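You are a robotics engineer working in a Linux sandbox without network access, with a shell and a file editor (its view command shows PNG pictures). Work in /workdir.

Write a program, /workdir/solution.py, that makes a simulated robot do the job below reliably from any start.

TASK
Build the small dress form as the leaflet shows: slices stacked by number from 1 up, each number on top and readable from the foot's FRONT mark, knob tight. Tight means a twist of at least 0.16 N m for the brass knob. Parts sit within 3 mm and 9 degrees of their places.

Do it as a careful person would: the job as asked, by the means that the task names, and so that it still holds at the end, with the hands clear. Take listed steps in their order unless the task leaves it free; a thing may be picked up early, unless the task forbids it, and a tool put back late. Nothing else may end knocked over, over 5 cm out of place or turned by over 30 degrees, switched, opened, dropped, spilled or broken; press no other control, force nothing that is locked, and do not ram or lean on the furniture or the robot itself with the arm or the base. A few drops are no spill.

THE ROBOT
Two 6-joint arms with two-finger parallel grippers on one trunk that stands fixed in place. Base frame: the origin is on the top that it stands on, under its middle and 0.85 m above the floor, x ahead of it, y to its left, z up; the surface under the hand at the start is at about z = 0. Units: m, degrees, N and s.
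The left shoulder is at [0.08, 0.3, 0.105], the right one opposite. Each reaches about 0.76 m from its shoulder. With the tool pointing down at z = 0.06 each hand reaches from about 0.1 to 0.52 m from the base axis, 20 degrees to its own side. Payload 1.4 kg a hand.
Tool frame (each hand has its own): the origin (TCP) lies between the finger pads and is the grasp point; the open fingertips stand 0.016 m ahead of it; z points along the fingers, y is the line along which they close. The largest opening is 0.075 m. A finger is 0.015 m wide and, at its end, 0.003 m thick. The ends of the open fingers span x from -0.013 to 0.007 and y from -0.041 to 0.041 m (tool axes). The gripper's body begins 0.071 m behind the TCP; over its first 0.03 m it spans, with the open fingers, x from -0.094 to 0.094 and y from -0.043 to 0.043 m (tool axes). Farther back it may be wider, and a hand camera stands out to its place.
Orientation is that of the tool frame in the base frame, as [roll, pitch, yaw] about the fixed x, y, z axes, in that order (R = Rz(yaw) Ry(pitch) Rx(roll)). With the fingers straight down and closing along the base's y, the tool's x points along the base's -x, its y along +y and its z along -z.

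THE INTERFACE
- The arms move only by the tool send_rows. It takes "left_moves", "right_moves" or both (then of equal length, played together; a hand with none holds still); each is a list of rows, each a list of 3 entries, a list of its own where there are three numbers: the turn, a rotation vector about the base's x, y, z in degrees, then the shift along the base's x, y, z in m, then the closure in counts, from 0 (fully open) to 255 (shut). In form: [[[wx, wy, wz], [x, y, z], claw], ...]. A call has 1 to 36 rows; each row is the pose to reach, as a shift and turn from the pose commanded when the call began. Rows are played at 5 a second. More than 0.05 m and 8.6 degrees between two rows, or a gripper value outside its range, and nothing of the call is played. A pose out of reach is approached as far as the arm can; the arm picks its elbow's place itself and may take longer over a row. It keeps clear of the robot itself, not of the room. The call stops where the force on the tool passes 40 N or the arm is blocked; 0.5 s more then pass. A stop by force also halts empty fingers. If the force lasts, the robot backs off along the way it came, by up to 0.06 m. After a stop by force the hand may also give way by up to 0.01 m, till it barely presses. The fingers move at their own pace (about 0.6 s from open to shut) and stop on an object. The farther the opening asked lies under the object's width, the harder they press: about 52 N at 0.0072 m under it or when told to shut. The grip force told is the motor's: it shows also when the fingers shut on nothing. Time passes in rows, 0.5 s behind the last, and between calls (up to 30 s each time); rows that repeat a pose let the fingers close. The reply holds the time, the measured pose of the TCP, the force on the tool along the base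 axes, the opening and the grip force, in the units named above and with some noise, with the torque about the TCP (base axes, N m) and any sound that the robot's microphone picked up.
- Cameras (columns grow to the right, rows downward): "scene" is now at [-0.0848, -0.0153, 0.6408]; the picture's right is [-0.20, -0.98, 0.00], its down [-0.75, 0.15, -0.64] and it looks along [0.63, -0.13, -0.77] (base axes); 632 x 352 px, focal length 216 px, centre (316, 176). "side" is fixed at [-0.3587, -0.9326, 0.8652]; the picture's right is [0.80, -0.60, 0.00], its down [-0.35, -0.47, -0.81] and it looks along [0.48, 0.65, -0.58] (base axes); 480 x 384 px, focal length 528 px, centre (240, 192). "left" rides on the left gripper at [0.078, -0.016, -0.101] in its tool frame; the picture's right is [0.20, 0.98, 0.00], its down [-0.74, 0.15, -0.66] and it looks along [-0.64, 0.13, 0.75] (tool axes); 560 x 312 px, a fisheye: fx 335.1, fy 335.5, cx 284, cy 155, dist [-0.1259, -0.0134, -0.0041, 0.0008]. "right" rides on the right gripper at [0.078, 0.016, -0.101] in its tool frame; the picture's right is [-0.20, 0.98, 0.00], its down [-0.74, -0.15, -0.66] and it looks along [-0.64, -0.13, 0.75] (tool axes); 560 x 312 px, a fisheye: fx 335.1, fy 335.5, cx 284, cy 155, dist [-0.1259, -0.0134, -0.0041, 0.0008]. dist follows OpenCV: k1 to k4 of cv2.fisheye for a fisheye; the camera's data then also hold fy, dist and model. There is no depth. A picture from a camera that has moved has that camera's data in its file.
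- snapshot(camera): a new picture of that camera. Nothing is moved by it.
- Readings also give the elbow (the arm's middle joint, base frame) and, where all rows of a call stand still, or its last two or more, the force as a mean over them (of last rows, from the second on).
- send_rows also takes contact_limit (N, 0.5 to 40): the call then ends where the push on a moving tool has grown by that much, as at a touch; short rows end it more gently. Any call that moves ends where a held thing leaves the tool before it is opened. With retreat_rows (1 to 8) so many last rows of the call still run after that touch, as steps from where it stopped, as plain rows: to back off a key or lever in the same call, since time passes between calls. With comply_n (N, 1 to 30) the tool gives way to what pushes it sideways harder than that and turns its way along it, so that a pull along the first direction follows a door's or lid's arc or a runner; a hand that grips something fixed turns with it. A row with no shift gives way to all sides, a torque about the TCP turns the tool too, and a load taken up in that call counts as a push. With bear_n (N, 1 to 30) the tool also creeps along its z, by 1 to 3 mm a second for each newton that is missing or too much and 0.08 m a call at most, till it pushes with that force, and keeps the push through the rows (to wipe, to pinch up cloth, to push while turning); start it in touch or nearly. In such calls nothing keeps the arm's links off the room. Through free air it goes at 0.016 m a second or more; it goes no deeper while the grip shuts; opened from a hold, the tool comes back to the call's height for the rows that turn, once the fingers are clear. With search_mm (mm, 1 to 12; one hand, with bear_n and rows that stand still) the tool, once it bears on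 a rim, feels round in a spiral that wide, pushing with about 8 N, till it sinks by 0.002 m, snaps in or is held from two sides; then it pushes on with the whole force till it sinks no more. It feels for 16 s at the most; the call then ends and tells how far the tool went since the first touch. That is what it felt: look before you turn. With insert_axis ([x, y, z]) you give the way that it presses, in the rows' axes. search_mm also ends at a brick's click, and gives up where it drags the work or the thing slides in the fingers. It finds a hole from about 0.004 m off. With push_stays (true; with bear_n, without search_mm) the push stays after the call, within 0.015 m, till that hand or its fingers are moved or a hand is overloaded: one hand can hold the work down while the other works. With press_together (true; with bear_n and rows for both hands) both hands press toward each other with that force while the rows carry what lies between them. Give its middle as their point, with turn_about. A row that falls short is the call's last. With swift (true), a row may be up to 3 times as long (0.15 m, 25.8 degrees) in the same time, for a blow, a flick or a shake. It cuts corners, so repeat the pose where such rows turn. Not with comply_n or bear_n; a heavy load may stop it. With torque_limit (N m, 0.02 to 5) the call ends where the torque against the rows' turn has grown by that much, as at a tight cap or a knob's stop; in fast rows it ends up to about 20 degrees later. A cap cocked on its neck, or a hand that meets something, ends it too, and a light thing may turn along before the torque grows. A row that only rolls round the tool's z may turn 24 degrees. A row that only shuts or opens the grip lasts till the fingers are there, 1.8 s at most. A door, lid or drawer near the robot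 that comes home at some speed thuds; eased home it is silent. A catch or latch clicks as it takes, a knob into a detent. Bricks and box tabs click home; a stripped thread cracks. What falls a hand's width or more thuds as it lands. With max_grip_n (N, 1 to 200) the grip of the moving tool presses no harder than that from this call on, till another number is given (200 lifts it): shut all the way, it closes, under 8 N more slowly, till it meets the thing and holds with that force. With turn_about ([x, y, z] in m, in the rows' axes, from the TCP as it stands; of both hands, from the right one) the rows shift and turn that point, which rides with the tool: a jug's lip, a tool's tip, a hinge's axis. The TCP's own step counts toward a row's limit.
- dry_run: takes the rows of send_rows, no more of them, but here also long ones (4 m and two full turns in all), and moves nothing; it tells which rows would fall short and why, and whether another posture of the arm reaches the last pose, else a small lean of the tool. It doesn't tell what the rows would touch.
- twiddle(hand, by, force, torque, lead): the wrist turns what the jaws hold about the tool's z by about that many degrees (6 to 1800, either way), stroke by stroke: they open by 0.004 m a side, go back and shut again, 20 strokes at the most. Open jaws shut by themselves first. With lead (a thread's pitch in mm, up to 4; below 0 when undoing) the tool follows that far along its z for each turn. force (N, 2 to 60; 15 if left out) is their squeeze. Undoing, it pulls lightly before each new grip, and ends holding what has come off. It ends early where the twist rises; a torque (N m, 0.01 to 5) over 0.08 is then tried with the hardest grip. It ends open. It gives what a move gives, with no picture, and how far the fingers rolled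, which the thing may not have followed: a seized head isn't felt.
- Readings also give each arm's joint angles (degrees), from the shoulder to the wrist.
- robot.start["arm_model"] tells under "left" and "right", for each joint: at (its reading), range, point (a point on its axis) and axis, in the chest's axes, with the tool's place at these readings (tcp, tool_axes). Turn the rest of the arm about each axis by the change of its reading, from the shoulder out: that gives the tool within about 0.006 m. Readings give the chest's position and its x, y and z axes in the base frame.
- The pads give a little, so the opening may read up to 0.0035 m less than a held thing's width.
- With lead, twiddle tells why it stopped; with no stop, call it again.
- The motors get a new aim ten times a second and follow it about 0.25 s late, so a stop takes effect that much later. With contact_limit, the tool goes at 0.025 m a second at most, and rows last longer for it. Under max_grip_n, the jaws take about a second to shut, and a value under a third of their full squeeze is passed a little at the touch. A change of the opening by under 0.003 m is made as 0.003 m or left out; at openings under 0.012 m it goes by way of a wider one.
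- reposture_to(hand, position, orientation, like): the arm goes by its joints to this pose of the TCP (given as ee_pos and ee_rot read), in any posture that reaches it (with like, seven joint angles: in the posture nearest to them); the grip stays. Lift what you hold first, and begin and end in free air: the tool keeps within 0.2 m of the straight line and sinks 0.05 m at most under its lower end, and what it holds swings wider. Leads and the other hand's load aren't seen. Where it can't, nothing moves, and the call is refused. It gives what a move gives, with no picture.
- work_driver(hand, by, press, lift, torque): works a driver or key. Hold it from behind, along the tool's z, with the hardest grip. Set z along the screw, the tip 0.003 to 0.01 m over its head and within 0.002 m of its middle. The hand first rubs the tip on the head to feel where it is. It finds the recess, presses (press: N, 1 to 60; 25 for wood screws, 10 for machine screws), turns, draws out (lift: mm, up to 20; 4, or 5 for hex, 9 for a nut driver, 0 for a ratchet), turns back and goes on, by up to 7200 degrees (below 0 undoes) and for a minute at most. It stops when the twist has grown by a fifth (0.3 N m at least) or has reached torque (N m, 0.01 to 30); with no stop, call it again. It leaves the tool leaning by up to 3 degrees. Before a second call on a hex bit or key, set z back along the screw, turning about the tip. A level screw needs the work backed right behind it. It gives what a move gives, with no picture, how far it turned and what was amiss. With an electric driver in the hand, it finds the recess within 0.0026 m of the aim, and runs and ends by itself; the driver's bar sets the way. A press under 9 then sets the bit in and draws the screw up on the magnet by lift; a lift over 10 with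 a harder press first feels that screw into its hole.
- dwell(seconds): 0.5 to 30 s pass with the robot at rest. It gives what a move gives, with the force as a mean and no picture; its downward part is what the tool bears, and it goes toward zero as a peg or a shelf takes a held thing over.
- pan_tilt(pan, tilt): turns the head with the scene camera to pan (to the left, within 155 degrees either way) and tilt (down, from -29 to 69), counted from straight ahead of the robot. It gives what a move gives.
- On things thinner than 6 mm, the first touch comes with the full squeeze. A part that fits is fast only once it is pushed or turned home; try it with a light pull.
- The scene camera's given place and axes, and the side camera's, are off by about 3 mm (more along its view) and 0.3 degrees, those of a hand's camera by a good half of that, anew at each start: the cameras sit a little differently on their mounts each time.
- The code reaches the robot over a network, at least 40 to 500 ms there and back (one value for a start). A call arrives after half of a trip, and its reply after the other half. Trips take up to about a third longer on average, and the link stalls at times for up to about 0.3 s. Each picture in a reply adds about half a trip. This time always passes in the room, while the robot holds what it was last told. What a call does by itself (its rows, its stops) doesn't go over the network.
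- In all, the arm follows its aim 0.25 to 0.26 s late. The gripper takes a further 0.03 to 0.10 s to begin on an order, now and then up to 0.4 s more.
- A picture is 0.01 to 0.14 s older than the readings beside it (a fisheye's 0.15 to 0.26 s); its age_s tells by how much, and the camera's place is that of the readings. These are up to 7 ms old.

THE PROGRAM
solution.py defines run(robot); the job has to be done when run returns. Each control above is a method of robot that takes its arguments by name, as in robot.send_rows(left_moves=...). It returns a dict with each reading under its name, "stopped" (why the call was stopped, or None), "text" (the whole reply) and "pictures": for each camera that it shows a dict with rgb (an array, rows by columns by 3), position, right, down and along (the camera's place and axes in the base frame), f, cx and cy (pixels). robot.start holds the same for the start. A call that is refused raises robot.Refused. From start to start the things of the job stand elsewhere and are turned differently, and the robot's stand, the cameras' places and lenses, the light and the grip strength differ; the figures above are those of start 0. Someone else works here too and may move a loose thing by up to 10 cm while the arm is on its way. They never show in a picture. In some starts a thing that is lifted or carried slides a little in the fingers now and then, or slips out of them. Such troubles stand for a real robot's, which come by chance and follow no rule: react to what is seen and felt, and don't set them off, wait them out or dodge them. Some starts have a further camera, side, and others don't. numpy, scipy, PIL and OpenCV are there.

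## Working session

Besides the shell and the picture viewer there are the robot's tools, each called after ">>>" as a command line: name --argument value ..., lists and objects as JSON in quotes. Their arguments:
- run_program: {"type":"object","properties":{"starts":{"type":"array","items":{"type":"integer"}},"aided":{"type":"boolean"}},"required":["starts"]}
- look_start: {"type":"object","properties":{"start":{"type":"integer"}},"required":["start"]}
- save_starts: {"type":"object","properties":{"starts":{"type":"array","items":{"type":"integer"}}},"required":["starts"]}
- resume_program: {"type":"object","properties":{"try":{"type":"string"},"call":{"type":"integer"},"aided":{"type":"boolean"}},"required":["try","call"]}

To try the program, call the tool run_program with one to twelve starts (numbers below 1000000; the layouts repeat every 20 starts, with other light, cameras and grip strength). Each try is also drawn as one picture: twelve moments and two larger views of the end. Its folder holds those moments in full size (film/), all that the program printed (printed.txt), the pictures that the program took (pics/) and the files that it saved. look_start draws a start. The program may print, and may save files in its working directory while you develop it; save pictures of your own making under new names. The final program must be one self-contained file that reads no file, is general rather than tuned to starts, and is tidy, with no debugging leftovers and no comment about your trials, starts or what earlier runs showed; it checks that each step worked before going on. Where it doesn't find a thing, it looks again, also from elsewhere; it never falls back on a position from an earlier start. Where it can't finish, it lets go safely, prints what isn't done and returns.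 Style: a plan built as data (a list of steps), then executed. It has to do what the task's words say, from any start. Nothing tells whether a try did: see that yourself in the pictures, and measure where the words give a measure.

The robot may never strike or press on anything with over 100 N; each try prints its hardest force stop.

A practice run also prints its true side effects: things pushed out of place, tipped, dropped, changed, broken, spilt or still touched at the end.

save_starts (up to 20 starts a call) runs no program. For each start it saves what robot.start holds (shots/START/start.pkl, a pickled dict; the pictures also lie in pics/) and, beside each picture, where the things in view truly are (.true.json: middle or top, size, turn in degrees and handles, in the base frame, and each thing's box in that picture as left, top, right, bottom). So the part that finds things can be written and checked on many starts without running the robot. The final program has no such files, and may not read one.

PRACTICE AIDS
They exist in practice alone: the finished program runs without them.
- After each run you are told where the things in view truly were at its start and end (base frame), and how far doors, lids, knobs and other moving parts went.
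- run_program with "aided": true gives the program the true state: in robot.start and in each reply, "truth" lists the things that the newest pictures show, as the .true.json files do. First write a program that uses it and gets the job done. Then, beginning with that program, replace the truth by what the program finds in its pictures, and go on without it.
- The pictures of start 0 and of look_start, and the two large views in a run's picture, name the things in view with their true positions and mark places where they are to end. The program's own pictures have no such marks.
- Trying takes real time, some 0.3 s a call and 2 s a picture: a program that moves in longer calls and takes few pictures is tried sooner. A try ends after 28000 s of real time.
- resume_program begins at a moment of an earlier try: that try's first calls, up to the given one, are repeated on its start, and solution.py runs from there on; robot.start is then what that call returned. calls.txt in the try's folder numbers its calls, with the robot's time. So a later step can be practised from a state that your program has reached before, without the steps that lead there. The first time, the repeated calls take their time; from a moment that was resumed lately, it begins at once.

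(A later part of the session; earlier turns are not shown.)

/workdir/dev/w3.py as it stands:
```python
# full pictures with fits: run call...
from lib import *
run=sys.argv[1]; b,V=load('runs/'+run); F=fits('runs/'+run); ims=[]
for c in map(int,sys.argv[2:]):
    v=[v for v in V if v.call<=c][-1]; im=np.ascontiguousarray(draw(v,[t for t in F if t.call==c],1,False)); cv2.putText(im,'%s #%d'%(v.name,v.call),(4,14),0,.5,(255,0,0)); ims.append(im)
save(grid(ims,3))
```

>>> run_program --starts '[204,207,211,216,218,202,203,200,205,209,212,219]' --aided true

```text
start 204: the program ran to its end; ended at 3888 s after 1331 calls; force stops 0; side effects: none; picture: runs/029_start204/film.png
truly, at the start (base frame, m): dress form foot middle [0.271, -0.032, 0.018], turned -89.0 degrees; square spine middle [0.39, -0.427, 0.142], turned -90.0 degrees; thick column middle [0.42, -0.213, 0.023], turned -15.0 degrees; oval hem plate middle [0.305, -0.347, 0.013], turned -90.0 degrees; plywood slice middle [0.294, 0.286, 0.014], turned -91.0 degrees; plywood slice middle [0.222, -0.414, 0.014], turned -90.0 degrees; plywood slice middle [0.379, 0.375, 0.014], turned -91.0 degrees; plywood slice middle [0.208, 0.186, 0.014], turned -91.0 degrees; plywood slice middle [0.222, -0.317, 0.014], turned -90.0 degrees; plywood slice middle [0.21, 0.275, 0.014], turned -91.0 degrees; plywood slice middle [0.296, 0.386, 0.014], turned -91.0 degrees; plywood slice middle [0.291, 0.182, 0.014], turned -91.0 degrees; plywood slice middle [0.222, -0.225, 0.014], turned -90.0 degrees; plywood slice middle [0.374, 0.184, 0.014], turned -91.0 degrees; plywood slice middle [0.305, -0.234, 0.014], turned -90.0 degrees; plywood slice middle [0.213, 0.373, 0.014], turned -91.0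 degrees
truly, at the end (base frame, m): dress form foot middle [0.271, -0.032, 0.018], turned -89.0 degrees; square spine middle [0.271, -0.032, 0.142], turned -1.0 degrees; thick column middle [0.271, -0.032, 0.051], turned 179.0 degrees; oval hem plate middle [0.271, -0.032, 0.07], turned 89.0 degrees; plywood slice middle [0.272, -0.032, 0.081], turned -91.0 degrees; plywood slice middle [0.273, -0.032, 0.093], turned -91.0 degrees; plywood slice middle [0.273, -0.032, 0.105], turned -91.0 degrees; plywood slice middle [0.272, -0.032, 0.116], turned -91.0 degrees; plywood slice middle [0.271, -0.032, 0.128], turned -91.0 degrees; plywood slice middle [0.271, -0.032, 0.14], turned -91.0 degrees; plywood slice middle [0.27, -0.032, 0.152], turned -91.0 degrees; plywood slice middle [0.269, -0.032, 0.164], turned -91.0 degrees; plywood slice middle [0.267, -0.032, 0.176], turned -91.0 degrees; plywood slice middle [0.269, -0.032, 0.188], turned -91.0 degrees; plywood slice middle [0.271, -0.032, 0.2], turned -91.0 degrees; plywood slice middle [0.272, -0.032, 0.212], turned -91.0 degrees

start 207: the program ran to its end; ended at 1944 s after 608 calls; force stops 0; side effects: none; picture: runs/029_start207/film.png
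truly, at the start (base frame, m): dress form foot middle [0.272, -0.024, 0.018], turned -88.0 degrees; square spine middle [0.39, -0.427, 0.142], turned -90.0 degrees; thick column middle [0.438, -0.447, 0.02], turned 25.0 degrees; oval hem plate middle [0.305, -0.347, 0.013], turned -90.0 degrees; plywood slice middle [0.305, 0.289, 0.014], turned -90.0 degrees; plywood slice middle [0.222, -0.414, 0.014], turned -90.0 degrees; plywood slice middle [0.388, 0.38, 0.014], turned -90.0 degrees; plywood slice middle [0.222, 0.187, 0.014], turned -90.0 degrees; plywood slice middle [0.222, -0.317, 0.014], turned -90.0 degrees; plywood slice middle [0.222, 0.276, 0.014], turned -90.0 degrees; plywood slice middle [0.305, 0.389, 0.014], turned -90.0 degrees; plywood slice middle [0.305, 0.185, 0.014], turned -90.0 degrees; plywood slice middle [0.222, -0.225, 0.014], turned -90.0 degrees; plywood slice middle [0.388, 0.189, 0.014], turned -90.0 degrees; plywood slice middle [0.305, -0.234, 0.014], turned -90.0 degrees; plywood slice middle [0.222, 0.374, 0.014], turned -90.0 degrees
truly, at the end (base frame, m): dress form foot middle [0.222, 0.015, 0.018], turned -84.0 degrees; square spine middle [0.253, 0.098, 0.023], turned 49.0 degrees; thick column middle [0.438, -0.447, 0.02], turned 25.0 degrees; oval hem plate middle [0.305, -0.347, 0.013], turned -90.0 degrees; plywood slice middle [0.305, 0.289, 0.014], turned -90.0 degrees; plywood slice middle [0.222, -0.415, 0.014], turned -90.0 degrees; plywood slice middle [0.388, 0.38, 0.014], turned -90.0 degrees; plywood slice middle [0.222, 0.187, 0.014], turned -90.0 degrees; plywood slice middle [0.222, -0.318, 0.014], turned -90.0 degrees; plywood slice middle [0.222, 0.276, 0.014], turned -90.0 degrees; plywood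 slice middle [0.305, 0.389, 0.014], turned -90.0 degrees; plywood slice middle [0.304, 0.186, 0.014], turned -90.0 degrees; plywood slice middle [0.222, -0.225, 0.014], turned -90.0 degrees; plywood slice middle [0.388, 0.189, 0.014], turned -90.0 degrees; plywood slice middle [0.305, -0.234, 0.014], turned -90.0 degrees; plywood slice middle [0.222, 0.374, 0.014], turned -90.0 degrees

start 211: the program ran to its end; ended at 3845 s after 1348 calls; force stops 0; side effects: none; picture: runs/029_start211/film.png
truly, at the start (base frame, m): dress form foot middle [0.272, -0.027, 0.018], turned -91.0 degrees; square spine middle [0.39, -0.427, 0.142], turned -90.0 degrees; thick column middle [0.418, -0.214, 0.023], turned 136.0 degrees; oval hem plate middle [0.305, -0.347, 0.013], turned -90.0 degrees; plywood slice middle [0.305, 0.289, 0.014], turned -90.0 degrees; plywood slice middle [0.222, -0.414, 0.014], turned -90.0 degrees; plywood slice middle [0.388, 0.38, 0.014], turned -90.0 degrees; plywood slice middle [0.222, 0.187, 0.014], turned -90.0 degrees; plywood slice middle [0.222, -0.317, 0.014], turned -90.0 degrees; plywood slice middle [0.222, 0.276, 0.014], turned -90.0 degrees; plywood slice middle [0.305, 0.389, 0.014], turned -90.0 degrees; plywood slice middle [0.305, 0.185, 0.014], turned -90.0 degrees; plywood slice middle [0.222, -0.225, 0.014], turned -90.0 degrees; plywood slice middle [0.388, 0.189, 0.014], turned -90.0 degrees; plywood slice middle [0.305, -0.234, 0.014], turned -90.0 degrees; plywood slice middle [0.222, 0.374, 0.014], turned -90.0 degrees
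truly, at the end (base frame, m): dress form foot middle [0.271, -0.028, 0.018], turned -93.0 degrees; square spine middle [0.271, -0.028, 0.142], turned -5.0 degrees; thick column middle [0.271, -0.027, 0.051], turned -4.0 degrees; oval hem plate middle [0.271, -0.027, 0.07], turned 85.0 degrees; plywood slice middle [0.272, -0.027, 0.081], turned -95.0 degrees; plywood slice middle [0.273, -0.028, 0.093], turned -95.0 degrees; plywood slice middle [0.273, -0.027, 0.105], turned -95.0 degrees; plywood slice middle [0.272, -0.027, 0.116], turned -95.0 degrees; plywood slice middle [0.271, -0.027, 0.128], turned -95.0 degrees; plywood slice middle [0.271, -0.027, 0.14], turned -95.0 degrees; plywood slice middle [0.27, -0.027, 0.152], turned -96.0 degrees; plywood slice middle [0.269, -0.027, 0.164], turned -96.0 degrees; plywood slice middle [0.267, -0.027, 0.176], turned -95.0 degrees; plywood slice middle [0.269, -0.027, 0.188], turned -95.0 degrees; plywood slice middle [0.271, -0.027, 0.2], turned -95.0 degrees; plywood slice middle [0.272, -0.027, 0.212], turned -95.0 degrees

start 216: the program ran to its end; ended at 1550 s after 594 calls; force stops 0; side effects: none; picture: runs/029_start216/film.png
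truly, at the start (base frame, m): dress form foot middle [0.276, -0.037, 0.018], turned -91.0 degrees; square spine middle [0.39, -0.427, 0.142], turned -90.0 degrees; thick column middle [0.346, -0.452, 0.023], turned 12.0 degrees; oval hem plate middle [0.305, -0.347, 0.013], turned -90.0 degrees; plywood slice middle [0.305, 0.289, 0.014], turned -90.0 degrees; plywood slice middle [0.222, -0.414, 0.014], turned -90.0 degrees; plywood slice middle [0.4, 0.38, 0.014], turned -10.0 degrees; plywood slice middle [0.222, 0.187, 0.014], turned -90.0 degrees; plywood slice middle [0.202, -0.325, 0.014], turned 0.0 degrees; plywood slice middle [0.222, 0.276, 0.014], turned -90.0 degrees; plywood slice middle [0.305, 0.389, 0.014], turned -90.0 degrees; plywood slice middle [0.305, 0.185, 0.014], turned -90.0 degrees; plywood slice middle [0.222, -0.225, 0.014], turned -90.0 degrees; plywood slice middle [0.388, 0.189, 0.014], turned -90.0 degrees; plywood slice middle [0.305, -0.234, 0.014], turned -90.0 degrees; plywood slice middle [0.212, 0.355, 0.014], turned 160.0 degrees
truly, at the end (base frame, m): dress form foot middle [0.276, -0.037, 0.018], turned -91.0 degrees; square spine middle [0.165, -0.023, 0.006], turned 138.0 degrees; thick column middle [0.389, -0.292, 0.037], turned 54.0 degrees; oval hem plate middle [0.293, -0.241, 0.03], turned -47.0 degrees; plywood slice middle [0.305, 0.289, 0.014], turned -90.0 degrees; plywood slice middle [0.275, -0.349, 0.02], turned -48.0 degrees; plywood slice middle [0.4, 0.38, 0.014], turned -10.0 degrees; plywood slice middle [0.222, 0.187, 0.014], turned -90.0 degrees; plywood slice middle [0.201, -0.295, 0.024], turned 41.0 degrees; plywood slice middle [0.222, 0.276, 0.014], turned -90.0 degrees; plywood slice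 middle [0.305, 0.389, 0.014], turned -90.0 degrees; plywood slice middle [0.305, 0.185, 0.014], turned -90.0 degrees; plywood slice middle [0.148, -0.209, 0.032], turned -47.0 degrees; plywood slice middle [0.388, 0.189, 0.014], turned -90.0 degrees; plywood slice middle [0.217, -0.159, 0.038], turned -47.0 degrees; plywood slice middle [0.212, 0.355, 0.014], turned 160.0 degrees

start 218: the program ran to its end; ended at 3792 s after 1327 calls; force stops 0; side effects: none; picture: runs/029_start218/film.png
truly, at the start (base frame, m): dress form foot middle [0.285, -0.02, 0.018], turned -90.0 degrees; square spine middle [0.39, -0.427, 0.142], turned -90.0 degrees; thick column middle [0.439, -0.285, 0.02], turned 18.0 degrees; oval hem plate middle [0.305, -0.347, 0.013], turned -90.0 degrees; plywood slice middle [0.305, 0.289, 0.014], turned -90.0 degrees; plywood slice middle [0.222, -0.414, 0.014], turned -90.0 degrees; plywood slice middle [0.388, 0.38, 0.014], turned -90.0 degrees; plywood slice middle [0.222, 0.187, 0.014], turned -90.0 degrees; plywood slice middle [0.222, -0.317, 0.014], turned -90.0 degrees; plywood slice middle [0.222, 0.276, 0.014], turned -90.0 degrees; plywood slice middle [0.305, 0.389, 0.014], turned -90.0 degrees; plywood slice middle [0.305, 0.185, 0.014], turned -90.0 degrees; plywood slice middle [0.222, -0.225, 0.014], turned -90.0 degrees; plywood slice middle [0.401, 0.193, 0.014], turned -177.0 degrees; plywood slice middle [0.305, -0.234, 0.014], turned -90.0 degrees; plywood slice middle [0.222, 0.374, 0.014], turned -90.0 degrees
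truly, at the end (base frame, m): dress form foot middle [0.285, -0.02, 0.018], turned -90.0 degrees; square spine middle [0.285, -0.02, 0.142], turned -3.0 degrees; thick column middle [0.285, -0.02, 0.051], turned -92.0 degrees; oval hem plate middle [0.285, -0.02, 0.07], turned 88.0 degrees; plywood slice middle [0.286, -0.02, 0.081], turned -93.0 degrees; plywood slice middle [0.287, -0.02, 0.093], turned -93.0 degrees; plywood slice middle [0.287, -0.02, 0.105], turned -93.0 degrees; plywood slice middle [0.286, -0.02, 0.116], turned -93.0 degrees; plywood slice middle [0.285, -0.02, 0.128], turned -93.0 degrees; plywood slice middle [0.285, -0.02, 0.14], turned -93.0 degrees; plywood slice middle [0.284, -0.02, 0.152], turned -93.0 degrees; plywood slice middle [0.283, -0.02, 0.164], turned -93.0 degrees; plywood slice middle [0.281, -0.02, 0.176], turned -93.0 degrees; plywood slice middle [0.283, -0.02, 0.188], turned -93.0 degrees; plywood slice middle [0.285, -0.02, 0.2], turned -93.0 degrees; plywood slice middle [0.286, -0.02, 0.212], turned -93.0 degrees

start 202: the program ran to its end; ended at 3592 s after 1232 calls; force stops 0; side effects: none; picture: runs/029_start202/film.png
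truly, at the start (base frame, m): dress form foot middle [0.285, -0.02, 0.018], turned -90.0 degrees; square spine middle [0.39, -0.427, 0.142], turned -90.0 degrees; thick column middle [0.403, -0.197, 0.023], turned 99.0 degrees; oval hem plate middle [0.305, -0.347, 0.013], turned -90.0 degrees; plywood slice middle [0.305, 0.289, 0.014], turned -90.0 degrees; plywood slice middle [0.222, -0.414, 0.014], turned -90.0 degrees; plywood slice middle [0.406, 0.382, 0.014], turned 73.0 degrees; plywood slice middle [0.222, 0.187, 0.014], turned -90.0 degrees; plywood slice middle [0.222, -0.317, 0.014], turned -90.0 degrees; plywood slice middle [0.222, 0.276, 0.014], turned -90.0 degrees; plywood slice middle [0.305, 0.389, 0.014], turned -90.0 degrees; plywood slice middle [0.305, 0.185, 0.014], turned -90.0 degrees; plywood slice middle [0.222, -0.225, 0.014], turned -90.0 degrees; plywood slice middle [0.388, 0.189, 0.014], turned -90.0 degrees; plywood slice middle [0.305, -0.234, 0.014], turned -90.0 degrees; plywood slice middle [0.222, 0.374, 0.014], turned -90.0 degrees
truly, at the end (base frame, m): dress form foot middle [0.285, -0.02, 0.018], turned -90.0 degrees; square spine middle [0.285, -0.02, 0.142], turned -3.0 degrees; thick column middle [0.285, -0.02, 0.051], turned -2.0 degrees; oval hem plate middle [0.285, -0.02, 0.07], turned 88.0 degrees; plywood slice middle [0.286, -0.02, 0.081], turned -92.0 degrees; plywood slice middle [0.287, -0.02, 0.093], turned -92.0 degrees; plywood slice middle [0.287, -0.02, 0.105], turned -92.0 degrees; plywood slice middle [0.286, -0.02, 0.116], turned -92.0 degrees; plywood slice middle [0.285, -0.02, 0.128], turned -92.0 degrees; plywood slice middle [0.285, -0.02, 0.14], turned -92.0 degrees; plywood slice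 middle [0.284, -0.02, 0.152], turned -92.0 degrees; plywood slice middle [0.283, -0.02, 0.164], turned -92.0 degrees; plywood slice middle [0.281, -0.02, 0.176], turned -92.0 degrees; plywood slice middle [0.283, -0.02, 0.188], turned -92.0 degrees; plywood slice middle [0.285, -0.02, 0.2], turned -92.0 degrees; plywood slice middle [0.286, -0.02, 0.212], turned -92.0 degrees

start 203: the program ran to its end; ended at 2380 s after 956 calls; force stops 0; side effects: none; picture: runs/029_start203/film.png
truly, at the start (base frame, m): dress form foot middle [0.274, -0.038, 0.018], turned -92.0 degrees; square spine middle [0.39, -0.427, 0.142], turned -90.0 degrees; thick column middle [0.39, -0.222, 0.023], turned -90.0 degrees; oval hem plate middle [0.305, -0.347, 0.013], turned -90.0 degrees; plywood slice middle [0.305, 0.289, 0.014], turned -90.0 degrees; plywood slice middle [0.222, -0.414, 0.014], turned -90.0 degrees; plywood slice middle [0.388, 0.38, 0.014], turned -90.0 degrees; plywood slice middle [0.222, 0.187, 0.014], turned -90.0 degrees; plywood slice middle [0.222, -0.317, 0.014], turned -90.0 degrees; plywood slice middle [0.222, 0.276, 0.014], turned -90.0 degrees; plywood slice middle [0.305, 0.389, 0.014], turned -90.0 degrees; plywood slice middle [0.305, 0.185, 0.014], turned -90.0 degrees; plywood slice middle [0.227, -0.212, 0.014], turned 0.0 degrees; plywood slice middle [0.404, 0.172, 0.014], turned 64.0 degrees; plywood slice middle [0.305, -0.234, 0.014], turned -90.0 degrees; plywood slice middle [0.222, 0.374, 0.014], turned -90.0 degrees
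truly, at the end (base frame, m): dress form foot middle [0.274, -0.038, 0.018], turned -92.0 degrees; square spine middle [0.274, -0.036, 0.142], turned -2.0 degrees; thick column middle [0.274, -0.038, 0.051], turned 88.0 degrees; oval hem plate middle [0.274, -0.037, 0.07], turned -92.0 degrees; plywood slice middle [0.275, -0.037, 0.081], turned -92.0 degrees; plywood slice middle [0.116, 0.011, 0.019], turned 143.0 degrees; plywood slice middle [0.388, 0.38, 0.014], turned -90.0 degrees; plywood slice middle [0.222, 0.187, 0.014], turned -90.0 degrees; plywood slice middle [0.222, -0.317, 0.014], turned -90.0 degrees; plywood slice middle [0.222, 0.276, 0.014], turned -90.0 degrees; plywood slice middle [0.305, 0.389, 0.014], turned -90.0 degrees; plywood slice middle [0.305, 0.185, 0.014], turned -90.0 degrees; plywood slice middle [0.227, -0.212, 0.014], turned 0.0 degrees; plywood slice middle [0.404, 0.172, 0.014], turned 64.0 degrees; plywood slice middle [0.305, -0.234, 0.014], turned -90.0 degrees; plywood slice middle [0.222, 0.374, 0.014], turned -90.0 degrees

start 200: the program ran to its end; ended at 4212 s after 1323 calls; force stops 0; side effects: none; picture: runs/029_start200/film.png
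truly, at the start (base frame, m): dress form foot middle [0.285, -0.02, 0.018], turned -90.0 degrees; square spine middle [0.39, -0.427, 0.142], turned -90.0 degrees; thick column middle [0.422, -0.221, 0.023], turned -108.0 degrees; oval hem plate middle [0.305, -0.347, 0.013], turned -90.0 degrees; plywood slice middle [0.294, 0.287, 0.014], turned -90.0 degrees; plywood slice middle [0.222, -0.414, 0.014], turned -90.0 degrees; plywood slice middle [0.377, 0.379, 0.014], turned -90.0 degrees; plywood slice middle [0.211, 0.185, 0.014], turned -90.0 degrees; plywood slice middle [0.222, -0.317, 0.014], turned -90.0 degrees; plywood slice middle [0.211, 0.274, 0.014], turned -90.0 degrees; plywood slice middle [0.294, 0.387, 0.014], turned -90.0 degrees; plywood slice middle [0.297, 0.164, 0.014], turned 94.0 degrees; plywood slice middle [0.222, -0.225, 0.014], turned -90.0 degrees; plywood slice middle [0.377, 0.188, 0.014], turned -90.0 degrees; plywood slice middle [0.305, -0.234, 0.014], turned -90.0 degrees; plywood slice middle [0.211, 0.373, 0.014], turned -90.0 degrees
truly, at the end (base frame, m): dress form foot middle [0.285, -0.02, 0.018], turned -90.0 degrees; square spine middle [0.285, -0.02, 0.142], turned -1.0 degrees; thick column middle [0.285, -0.02, 0.051], turned 90.0 degrees; oval hem plate middle [0.285, -0.02, 0.07], turned 90.0 degrees; plywood slice middle [0.286, -0.02, 0.081], turned -90.0 degrees; plywood slice middle [0.287, -0.02, 0.093], turned -90.0 degrees; plywood slice middle [0.287, -0.02, 0.105], turned -90.0 degrees; plywood slice middle [0.286, -0.02, 0.116], turned -90.0 degrees; plywood slice middle [0.285, -0.02, 0.128], turned -90.0 degrees; plywood slice middle [0.285, -0.02, 0.14], turned -90.0 degrees; plywood slice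 middle [0.284, -0.02, 0.152], turned -90.0 degrees; plywood slice middle [0.283, -0.02, 0.164], turned -90.0 degrees; plywood slice middle [0.281, -0.02, 0.176], turned -90.0 degrees; plywood slice middle [0.283, -0.02, 0.188], turned -90.0 degrees; plywood slice middle [0.285, -0.02, 0.2], turned -90.0 degrees; plywood slice middle [0.286, -0.02, 0.212], turned -90.0 degrees

start 205: the program ran to its end; ended at 4159 s after 1341 calls; force stops 0; side effects: none; picture: runs/029_start205/film.png
truly, at the start (base frame, m): dress form foot middle [0.274, -0.038, 0.018], turned -91.0 degrees; square spine middle [0.39, -0.427, 0.142], turned -90.0 degrees; thick column middle [0.398, -0.198, 0.023], turned -10.0 degrees; oval hem plate middle [0.305, -0.347, 0.013], turned -90.0 degrees; plywood slice middle [0.305, 0.289, 0.014], turned -90.0 degrees; plywood slice middle [0.222, -0.414, 0.014], turned -90.0 degrees; plywood slice middle [0.388, 0.38, 0.014], turned -90.0 degrees; plywood slice middle [0.222, 0.187, 0.014], turned -90.0 degrees; plywood slice middle [0.222, -0.317, 0.014], turned -90.0 degrees; plywood slice middle [0.222, 0.276, 0.014], turned -90.0 degrees; plywood slice middle [0.305, 0.389, 0.014], turned -90.0 degrees; plywood slice middle [0.305, 0.185, 0.014], turned -90.0 degrees; plywood slice middle [0.222, -0.225, 0.014], turned -90.0 degrees; plywood slice middle [0.388, 0.189, 0.014], turned -90.0 degrees; plywood slice middle [0.305, -0.234, 0.014], turned -90.0 degrees; plywood slice middle [0.222, 0.374, 0.014], turned -90.0 degrees
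truly, at the end (base frame, m): dress form foot middle [0.274, -0.038, 0.018], turned -91.0 degrees; square spine middle [0.274, -0.037, 0.142], turned -3.0 degrees; thick column middle [0.274, -0.038, 0.051], turned -2.0 degrees; oval hem plate middle [0.274, -0.037, 0.07], turned 87.0 degrees; plywood slice middle [0.275, -0.038, 0.081], turned -93.0 degrees; plywood slice middle [0.276, -0.038, 0.093], turned -93.0 degrees; plywood slice middle [0.276, -0.037, 0.105], turned -93.0 degrees; plywood slice middle [0.275, -0.037, 0.116], turned -93.0 degrees; plywood slice middle [0.274, -0.037, 0.128], turned -93.0 degrees; plywood slice middle [0.274, -0.037, 0.14], turned -93.0 degrees; plywood slice middle [0.273, -0.037, 0.152], turned -93.0 degrees; plywood slice middle [0.272, -0.037, 0.164], turned -93.0 degrees; plywood slice middle [0.27, -0.037, 0.176], turned -94.0 degrees; plywood slice middle [0.272, -0.037, 0.188], turned -93.0 degrees; plywood slice middle [0.274, -0.037, 0.2], turned -93.0 degrees; plywood slice middle [0.275, -0.037, 0.212], turned -93.0 degrees

start 209: the program ran to its end; ended at 3834 s after 1248 calls; force stops 0; side effects: none; picture: runs/029_start209/film.png
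truly, at the start (base frame, m): dress form foot middle [0.285, -0.02, 0.018], turned -90.0 degrees; square spine middle [0.399, -0.42, 0.142], turned -88.0 degrees; thick column middle [0.372, -0.204, 0.023], turned 45.0 degrees; oval hem plate middle [0.311, -0.343, 0.013], turned -88.0 degrees; plywood slice middle [0.305, 0.289, 0.014], turned -90.0 degrees; plywood slice middle [0.231, -0.413, 0.014], turned -88.0 degrees; plywood slice middle [0.388, 0.38, 0.014], turned -90.0 degrees; plywood slice middle [0.222, 0.187, 0.014], turned -90.0 degrees; plywood slice middle [0.228, -0.316, 0.014], turned -88.0 degrees; plywood slice middle [0.222, 0.276, 0.014], turned -90.0 degrees; plywood slice middle [0.305, 0.389, 0.014], turned -90.0 degrees; plywood slice middle [0.305, 0.185, 0.014], turned -90.0 degrees; plywood slice middle [0.225, -0.224, 0.014], turned -88.0 degrees; plywood slice middle [0.388, 0.189, 0.014], turned -90.0 degrees; plywood slice middle [0.308, -0.23, 0.014], turned -88.0 degrees; plywood slice middle [0.222, 0.374, 0.014], turned -90.0 degrees
truly, at the end (base frame, m): dress form foot middle [0.285, -0.02, 0.018], turned -90.0 degrees; square spine middle [0.285, -0.02, 0.142], turned -3.0 degrees; thick column middle [0.285, -0.02, 0.051], turned 178.0 degrees; oval hem plate middle [0.285, -0.02, 0.07], turned 87.0 degrees; plywood slice middle [0.286, -0.02, 0.081], turned -93.0 degrees; plywood slice middle [0.287, -0.02, 0.093], turned -93.0 degrees; plywood slice middle [0.287, -0.02, 0.105], turned -93.0 degrees; plywood slice middle [0.286, -0.02, 0.116], turned -93.0 degrees; plywood slice middle [0.285, -0.02, 0.128], turned -93.0 degrees; plywood slice middle [0.285, -0.02, 0.14], turned -93.0 degrees; plywood slice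 middle [0.284, -0.02, 0.152], turned -93.0 degrees; plywood slice middle [0.283, -0.02, 0.164], turned -93.0 degrees; plywood slice middle [0.281, -0.02, 0.176], turned -93.0 degrees; plywood slice middle [0.283, -0.02, 0.188], turned -93.0 degrees; plywood slice middle [0.285, -0.02, 0.2], turned -93.0 degrees; plywood slice middle [0.286, -0.02, 0.212], turned -93.0 degrees

start 212: the program ran to its end; ended at 3683 s after 1240 calls; force stops 0; side effects: none; picture: runs/029_start212/film.png
truly, at the start (base frame, m): dress form foot middle [0.276, -0.039, 0.018], turned -91.0 degrees; square spine middle [0.39, -0.427, 0.142], turned -90.0 degrees; thick column middle [0.374, -0.193, 0.023], turned -46.0 degrees; oval hem plate middle [0.305, -0.347, 0.013], turned -90.0 degrees; plywood slice middle [0.305, 0.289, 0.014], turned -90.0 degrees; plywood slice middle [0.222, -0.414, 0.014], turned -90.0 degrees; plywood slice middle [0.388, 0.38, 0.014], turned -90.0 degrees; plywood slice middle [0.222, 0.187, 0.014], turned -90.0 degrees; plywood slice middle [0.222, -0.317, 0.014], turned -90.0 degrees; plywood slice middle [0.222, 0.276, 0.014], turned -90.0 degrees; plywood slice middle [0.304, 0.403, 0.014], turned -97.0 degrees; plywood slice middle [0.305, 0.185, 0.014], turned -90.0 degrees; plywood slice middle [0.209, -0.22, 0.014], turned 10.0 degrees; plywood slice middle [0.388, 0.189, 0.014], turned -90.0 degrees; plywood slice middle [0.305, -0.234, 0.014], turned -90.0 degrees; plywood slice middle [0.222, 0.374, 0.014], turned -90.0 degrees
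truly, at the end (base frame, m): dress form foot middle [0.276, -0.039, 0.018], turned -91.0 degrees; square spine middle [0.276, -0.039, 0.142], turned -3.0 degrees; thick column middle [0.276, -0.039, 0.051], turned 177.0 degrees; oval hem plate middle [0.276, -0.039, 0.07], turned 87.0 degrees; plywood slice middle [0.277, -0.039, 0.081], turned -93.0 degrees; plywood slice middle [0.278, -0.039, 0.093], turned -93.0 degrees; plywood slice middle [0.278, -0.039, 0.105], turned -93.0 degrees; plywood slice middle [0.277, -0.039, 0.116], turned -93.0 degrees; plywood slice middle [0.276, -0.039, 0.128], turned -93.0 degrees; plywood slice middle [0.276, -0.039, 0.14], turned -93.0 degrees; plywood slice middle [0.275, -0.039, 0.152], turned -93.0 degrees; plywood slice middle [0.274, -0.039, 0.164], turned -93.0 degrees; plywood slice middle [0.272, -0.039, 0.176], turned -93.0 degrees; plywood slice middle [0.274, -0.039, 0.188], turned -93.0 degrees; plywood slice middle [0.276, -0.039, 0.2], turned -93.0 degrees; plywood slice middle [0.277, -0.039, 0.212], turned -93.0 degrees

start 219: the program ran to its end; ended at 4107 s after 1321 calls; force stops 0; side effects: none; picture: runs/029_start219/film.png
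truly, at the start (base frame, m): dress form foot middle [0.276, -0.03, 0.018], turned -92.0 degrees; square spine middle [0.39, -0.427, 0.142], turned -90.0 degrees; thick column middle [0.378, -0.197, 0.023], turned 76.0 degrees; oval hem plate middle [0.305, -0.347, 0.013], turned -90.0 degrees; plywood slice middle [0.305, 0.289, 0.014], turned -90.0 degrees; plywood slice middle [0.222, -0.414, 0.014], turned -90.0 degrees; plywood slice middle [0.404, 0.388, 0.014], turned 135.0 degrees; plywood slice middle [0.222, 0.187, 0.014], turned -90.0 degrees; plywood slice middle [0.222, -0.317, 0.014], turned -90.0 degrees; plywood slice middle [0.222, 0.276, 0.014], turned -90.0 degrees; plywood slice middle [0.305, 0.389, 0.014], turned -90.0 degrees; plywood slice middle [0.305, 0.185, 0.014], turned -90.0 degrees; plywood slice middle [0.222, -0.225, 0.014], turned -90.0 degrees; plywood slice middle [0.388, 0.189, 0.014], turned -90.0 degrees; plywood slice middle [0.305, -0.234, 0.014], turned -90.0 degrees; plywood slice middle [0.222, 0.374, 0.014], turned -90.0 degrees
truly, at the end (base frame, m): dress form foot middle [0.276, -0.03, 0.018], turned -92.0 degrees; square spine middle [0.276, -0.03, 0.142], turned -4.0 degrees; thick column middle [0.276, -0.03, 0.051], turned -94.0 degrees; oval hem plate middle [0.276, -0.03, 0.07], turned 86.0 degrees; plywood slice middle [0.277, -0.03, 0.081], turned -94.0 degrees; plywood slice middle [0.278, -0.03, 0.093], turned -94.0 degrees; plywood slice middle [0.278, -0.03, 0.105], turned -94.0 degrees; plywood slice middle [0.277, -0.029, 0.116], turned -94.0 degrees; plywood slice middle [0.276, -0.029, 0.128], turned -94.0 degrees; plywood slice middle [0.276, -0.029, 0.14], turned -94.0 degrees; plywood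 slice middle [0.275, -0.029, 0.152], turned -94.0 degrees; plywood slice middle [0.274, -0.029, 0.164], turned -94.0 degrees; plywood slice middle [0.272, -0.029, 0.176], turned -94.0 degrees; plywood slice middle [0.274, -0.029, 0.188], turned -94.0 degrees; plywood slice middle [0.276, -0.029, 0.2], turned -94.0 degrees; plywood slice middle [0.277, -0.029, 0.212], turned -94.0 degrees
```

```bash
cd /workdir; for d in runs/029_start*; do echo "== $d $(tail -1 $d/out.txt | cut -c1-80)"; grep -B1 -E "^TROUBLE" $d/out.txt | grep -v "^--" | cut -c1-110 | paste - - | head -12; grep -E "!! " $d/out.txt | grep -v "torque\|stops so far" | cut -c1-140 | head -5; done
```

```text
== runs/029_start200 The dress form is built and its knob is tight.
stack slice 7: the fingers missed the slice 7	TROUBLE #595 ('stack', 'slice 7')
== runs/029_start202 The dress form is built and its knob is tight.
== runs/029_start203 Not done: stack slice 2, stack slice 3, stack slice 4, stack slice 5, stack slic
stack hem: the fingers did not get around the hem	TROUBLE #230 ('stack', 'hem')
stack slice 2: the right arm was stopped	TROUBLE #422 ('stack', 'slice 2')
stack slice 2: the slice 2 was not found	TROUBLE #554 ('stack', 'slice 2')
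stack slice 2: the slice 2 was not found	TROUBLE #686 ('stack', 'slice 2')
stack slice 2: the slice 2 was not found	TROUBLE #817 ('stack', 'slice 2')
stack slice 2: the slice 2 was not found	TROUBLE #949 ('stack', 'slice 2')
   !! stop 422 stopped in row 6 (right hand): the held thing left the tool; the commanded pose is now the measured one
   !! note 422 heard : thud
   !! note 422 stopped in row 6 (right hand) : the held thing left the tool; the commanded pose is now the measured one
== runs/029_start204 The dress form is built and its knob is tight.
stack slice 2: the fingers missed the slice 2	TROUBLE #345 ('stack', 'slice 2')
== runs/029_start205 The dress form is built and its knob is tight.
stack slice 2: the slice 2 stuck on the spine	TROUBLE #375 ('stack', 'slice 2')
stack slice 8: the slice 8 stuck on the spine	TROUBLE #761 ('stack', 'slice 8')
== runs/029_start207 Not done: stack column, stack hem, stack slice 1, stack slice 2, stack slice 3, 
plant: the foot has gone from its place	TROUBLE #148 ('plant',)
plant: the right arm was stopped	TROUBLE #168 ('plant',)
plant: the spine did not go into the socket	TROUBLE #283 ('plant',)
plant: the spine did not go into the socket	TROUBLE #389 ('plant',)
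stack column: the fingers did not get around the knob	TROUBLE #518 ('stack', 'column')
stack column: the fingers did not get around the knob	TROUBLE #530 ('stack', 'column')
stack column: the fingers did not get around the knob	TROUBLE #542 ('stack', 'column')
stack column: the fingers did not get around the knob	TROUBLE #554 ('stack', 'column')
stack column: the fingers did not get around the knob	TROUBLE #600 ('stack', 'column')
   !! note 168 right hand out of reach, approached as far as the arm can : row 17 (row 17: the arm would meet the other arm; short by 0.015 
== runs/029_start209 The dress form is built and its knob is tight.
== runs/029_start211 The dress form is built and its knob is tight.
screw: the knob did not get tight	TROUBLE #1314 ('screw',)
== runs/029_start212 The dress form is built and its knob is tight.
== runs/029_start216 Not done: stack column, stack hem, stack slice 1, stack slice 2, stack slice 3, 
find_all: the neck was not found	TROUBLE #373 ('find_all',)
stack column: no way to take hold of the knob	TROUBLE #572 ('stack', 'column')
stack column: no way to take hold of the knob	TROUBLE #576 ('stack', 'column')
stack column: no way to take hold of the knob	TROUBLE #580 ('stack', 'column')
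stack column: no way to take hold of the knob	TROUBLE #584 ('stack', 'column')
stack column: no way to take hold of the knob	TROUBLE #588 ('stack', 'column')
== runs/029_start218 The dress form is built and its knob is tight.
set_knob: the right arm was stopped	TROUBLE #1122 ('set_knob',)
   !! stop 1122 stopped in row 5 (right hand): the held thing left the tool; the commanded pose is now the measured one
   !! note 1122 stopped in row 5 (right hand) : the held thing left the tool; the commanded pose is now the measured one
== runs/029_start219 The dress form is built and its knob is tight.
```

```bash
cd /workdir; grep -v "trim\|lower\|checkpoint\|lying" runs/029_start216/out.txt | cut -c1-210 | head -50
```

```text
STEP 0 ('survey', 'right') 0.0 #0 cpu 0
#58 found {'slice 2': 0.99, 'cap': 0.97, 'slice 5': 0.95, 'slice 11': 0.9, 'hem': 0.89, 'slice 9': 0.88, 'foot': 0.8, 'column': 0.79, 'knob': 0.79, 'slice 4': 0.57}
#58 survey right [-0.01  0.32 -0.01  1.3  -0.31  2.11  2.41  2.75 -2.49 -0.2   0.05 -0.07  7.28 -2.29 -2.78  0.1  -1.1 ] shift [0.   0.   0.12] foot [275.11 -37.6   35.88] -92.06111574018963 0.8084632516703786
STEP 1 ('survey', 'left') 107.5 #58 cpu 13
#116 found {'slice 6': 0.99, 'slice 7': 0.98, 'slice 4': 0.98, 'slice 8': 0.97, 'slice 1': 0.97, 'slice 3': 0.96, 'slice 13': 0.95, 'slice 12': 0.93, 'slice 10': 0.93, 'foot': 0.87, 'knob': 0.54}
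#116 survey left [-0.    0.61 -0.92 -0.4   0.75  2.94 -2.09  1.16  0.54 -0.01 -0.02 -0.06 -5.89 -0.03 -1.65  0.1  -1.1 ] shift [-2.34 -0.23  1.48] foot [277.45 -37.37  34.52] -90.64775861035469 0.86825053995680
STEP 2 ('plant',) 233.2 #116 cpu 26
#120 relook foot 0.93 [275.31 -37.18  35.24] -90.9 by [ 0.19  0.42 -0.76]
#122 sight 0.96 [ 8.2  -0.14 -0.  ]
#125 grip spine 0.0113 [-136.65   -0.31  -62.99]
#135 watch ['0.59 0.82', '0.78 0.84'] end [ 0.39 -1.22  0.1 ] turn [ 3.28 -0.31  0.02]
#140    dip [ 2.92 -4.05 11.22]
#141    slid [ 9.75 -3.36 10.41]
#142 insert [-1.5 -1.5  0. ] [14.61 -3.74 10.71]
#150 watch ['0.64 0.42', '0.81 0.85'] end [ -0.65 -11.75   1.26] turn [-2.5  -1.26  0.02]
#157 watch ['0.62 0.43', '0.79 0.85'] end [ 0.18 -0.47  0.  ] turn [-1.08  0.13 -0.  ]
#162    dip [  1.08 -11.7    3.63]
#163    slid [ 2.83 -9.51  2.18]
#164 insert [-3. -3. -1.] [ 4.48 -9.31  1.03]
#172 watch ['0.63 0.80', '0.84 0.87'] end [ 0.6  -1.79  0.03] turn [-3.64  1.    0.  ]
#177    dip [5.42 0.8  9.16]
#178    slid [13.32  1.65  7.38]
#179 insert [ 0.  0. -1.] [18.04  1.4   8.25]
#185 watch ['0.67 0.32', '0.80 0.83'] end [1.88 2.33 5.38] turn [-1.68 -1.81  0.01]
#192 watch ['0.67 0.33', '0.82 0.88'] end [1.95 0.18 1.2 ] turn [ 0.09 -0.16  0.  ]
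#197    dip [ 8.55 -5.   10.72]
#198    slid [15.96 -4.64  8.7 ]
#199 insert [ 1. -3.  0.] [19.82 -3.65 10.65]
#205 watch ['0.70 0.27', '0.87 0.40'] end [0.93 9.98 1.36] turn [ 1.22 -0.36  0.02]
#210 watch ['0.68 0.32', '0.85 0.42'] end [  8.32  -7.12 -13.8 ] turn [-1.49 -2.26  0.04]
#215 watch ['0.69 0.31', '0.83 0.49'] end [4.61 3.11 2.95] turn [ 0.32 -1.66  0.07]
#218    dip [-15.66  -0.06 -13.27]
#219    slid [-10.8    0.3  -15.46]
#220 insert [-3.  1.  0.] [ -0.76   6.04 -11.77]
#221    depth 15.9
#227 watch ['0.70 0.37', '0.81 0.48'] end [ 7.8   4.39 -1.07] turn [ 0.76 -0.   -0.02]
#232 watch ['0.64 0.33', '0.85 0.47'] end [-0.28 10.72  2.33] turn [ 1.43 -0.1  -0.03]
#237 watch ['0.67 0.33', '0.85 0.46'] end [5.59 5.09 3.87] turn [-0.65 -1.67  0.09]
#240    dip [ -9.98   1.79 -11.07]
#241    slid [ -4.08   5.14 -14.56]
#242 insert [2. 2. 0.] [  1.3   12.12 -19.05]
#243    depth 40.5
#246 planted 0.47 [ 0.46 -0.57 -7.54]
STEP 3 ('find_all',) 778.2 #250 cpu 52
#264 found {'column': 0.86, 'slice 2': 0.83}
#278 found {'column': 0.99, 'slice 2': 0.87}
#291 found {'slice 5': 0.94, 'slice 1': 0.54, 'foot': 0.52}
#304 found {'hem': 0.96, 'column': 0.67}
#318 found {'hem': 0.8, 'slice 9': 0.73, 'column': 0.66}
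#332 found {'slice 8': 0.77, 'slice 10': 0.69}
```

View /workdir/runs/029_start216/film.png

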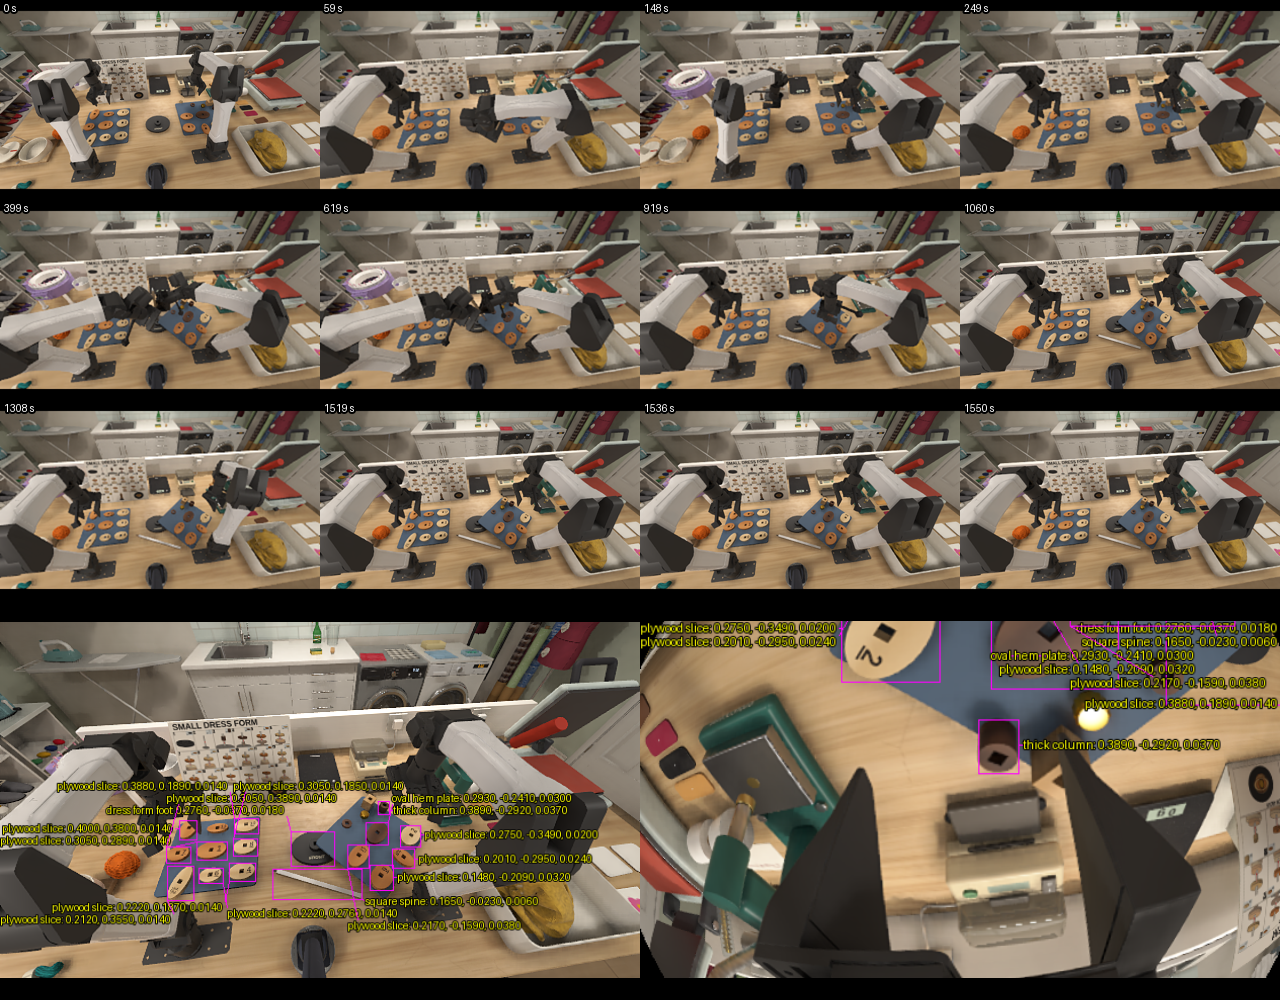

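```bash
cd /workdir; cat dev/u4.py; python dev/u4.py 029_start216 116 135 1 3 | cut -c1-230; python dev/w3.py 029_start216 120 122 130 133 135 150
```

```text
# truth of chosen things per call: run first last index...
from lib import *
run,a,b=sys.argv[1],int(sys.argv[2]),int(sys.argv[3]); idx=[int(x) for x in sys.argv[4:]]
for e in pickle.load(open('runs/%s/log.pkl'%run,'rb')):
    if e[0]=='call' and a<=e[1]<=b:
        r=e[3]; print(e[1],e[2][:4],r.get('time'),'L',np.round(np.array(r.get('left_ee_pos',[0]))*1e3).astype(int),'R',np.round(np.array(r.get('right_ee_pos',[0]))*1e3).astype(int),'w',r.get('left_gripper_width'),r.get('right_gripper_width'),[(np.round(np.array(r['truth'][i]['centre'])*1e3).astype(int).tolist(),r['truth'][i]['yaw'],r['truth'][i]['tilt']) for i in idx if 'truth' in r and len(r['truth'])>i], r.get('heard',''))
116 snap None L [0] R [0] w None None [([390, -427, 142], -90.0, 0), ([305, -347, 13], -90.0, 0)] 
117 send 249.5 L [274 302 170] R [ 270 -301  172] w 0.075 0.075 [([390, -427, 142], -90.0, 0), ([305, -347, 13], -90.0, 0)] 
118 send 250.9 L [274 302 170] R [ 270 -301  172] w 0.075 0.075 [([390, -427, 142], -90.0, 0), ([305, -347, 13], -90.0, 0)] 
119 send 254.8 L [274 302 170] R [259 -47 115] w 0.075 0.075 [([390, -427, 142], -90.0, 0), ([305, -347, 13], -90.0, 0)] 
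120 snap None L [0] R [0] w None None [([390, -427, 142], -90.0, 0), ([305, -347, 13], -90.0, 0)] 
121 send 262.6 L [274 302 169] R [ 309 -442  118] w 0.075 0.075 [([390, -427, 142], -90.0, 0), ([305, -347, 13], -90.0, 0)] 
122 snap None L [0] R [0] w None None [([390, -427, 142], -90.0, 0), ([305, -347, 13], -90.0, 0)] 
123 send 269.7 L [273 302 169] R [ 388 -432  115] w 0.075 0.075 [([390, -427, 142], -90.0, 0), ([305, -347, 13], -90.0, 0)] 
124 send 274.3 L [273 302 169] R [ 389 -432  117] w 0.075 0.075 [([390, -427, 142], -90.0, 0), ([305, -347, 13], -90.0, 0)] 
125 send 276.4 L [273 302 169] R [ 390 -430  117] w 0.075 0.0113 [([390, -428, 142], -84.0, 0), ([305, -347, 13], -90.0, 0)] 
126 send 278.9 L [273 302 169] R [ 384 -431  130] w 0.075 0.0115 [([384, -429, 153], -86.0, 1), ([294, -355, 19], -86.0, 2)] 
127 send 281.1 L [273 302 169] R [ 386 -433  176] w 0.075 0.0115 [([386, -431, 198], -85.0, 2), ([298, -361, 61], -86.0, 4)] 
128 send 285.8 L [273 302 169] R [278 -41 191] w 0.075 0.0113 [([278, -47, 214], -3.0, 4), ([292, -239, 30], -47.0, 6)] 
129 send 291.6 L [273 302 168] R [277 -40 161] w 0.075 0.0113 [([276, -46, 184], -2.0, 3), ([292, -239, 30], -47.0, 6)] 
130 send 296.3 L [273 302 168] R [276 -40 161] w 0.075 0.0113 [([276, -46, 184], -2.0, 3), ([292, -239, 30], -47.0, 6)] 
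131 send 301.0 L [273 302 168] R [276 -40 161] w 0.075 0.0113 [([275, -45, 184], -2.0, 3), ([292, -239, 30], -47.0, 6)] 
132 send 305.9 L [217  31 150] R [276 -40 161] w 0.075 0.0113 [([275, -45, 184], -2.0, 3), ([292, -239, 30], -47.0, 6)] 
133 snap None L [0] R [0] w None None [([275, -45, 184], -2.0, 3), ([292, -239, 30], -47.0, 6)] 
134 send 310.8 L [318  47 151] R [276 -40 161] w 0.075 0.0113 [([275, -45, 184], -2.0, 3), ([292, -239, 30], -47.0, 6)] 
135 snap None L [0] R [0] w None None [([275, -45, 184], -2.0, 3), ([292, -239, 30], -47.0, 6)] 
```

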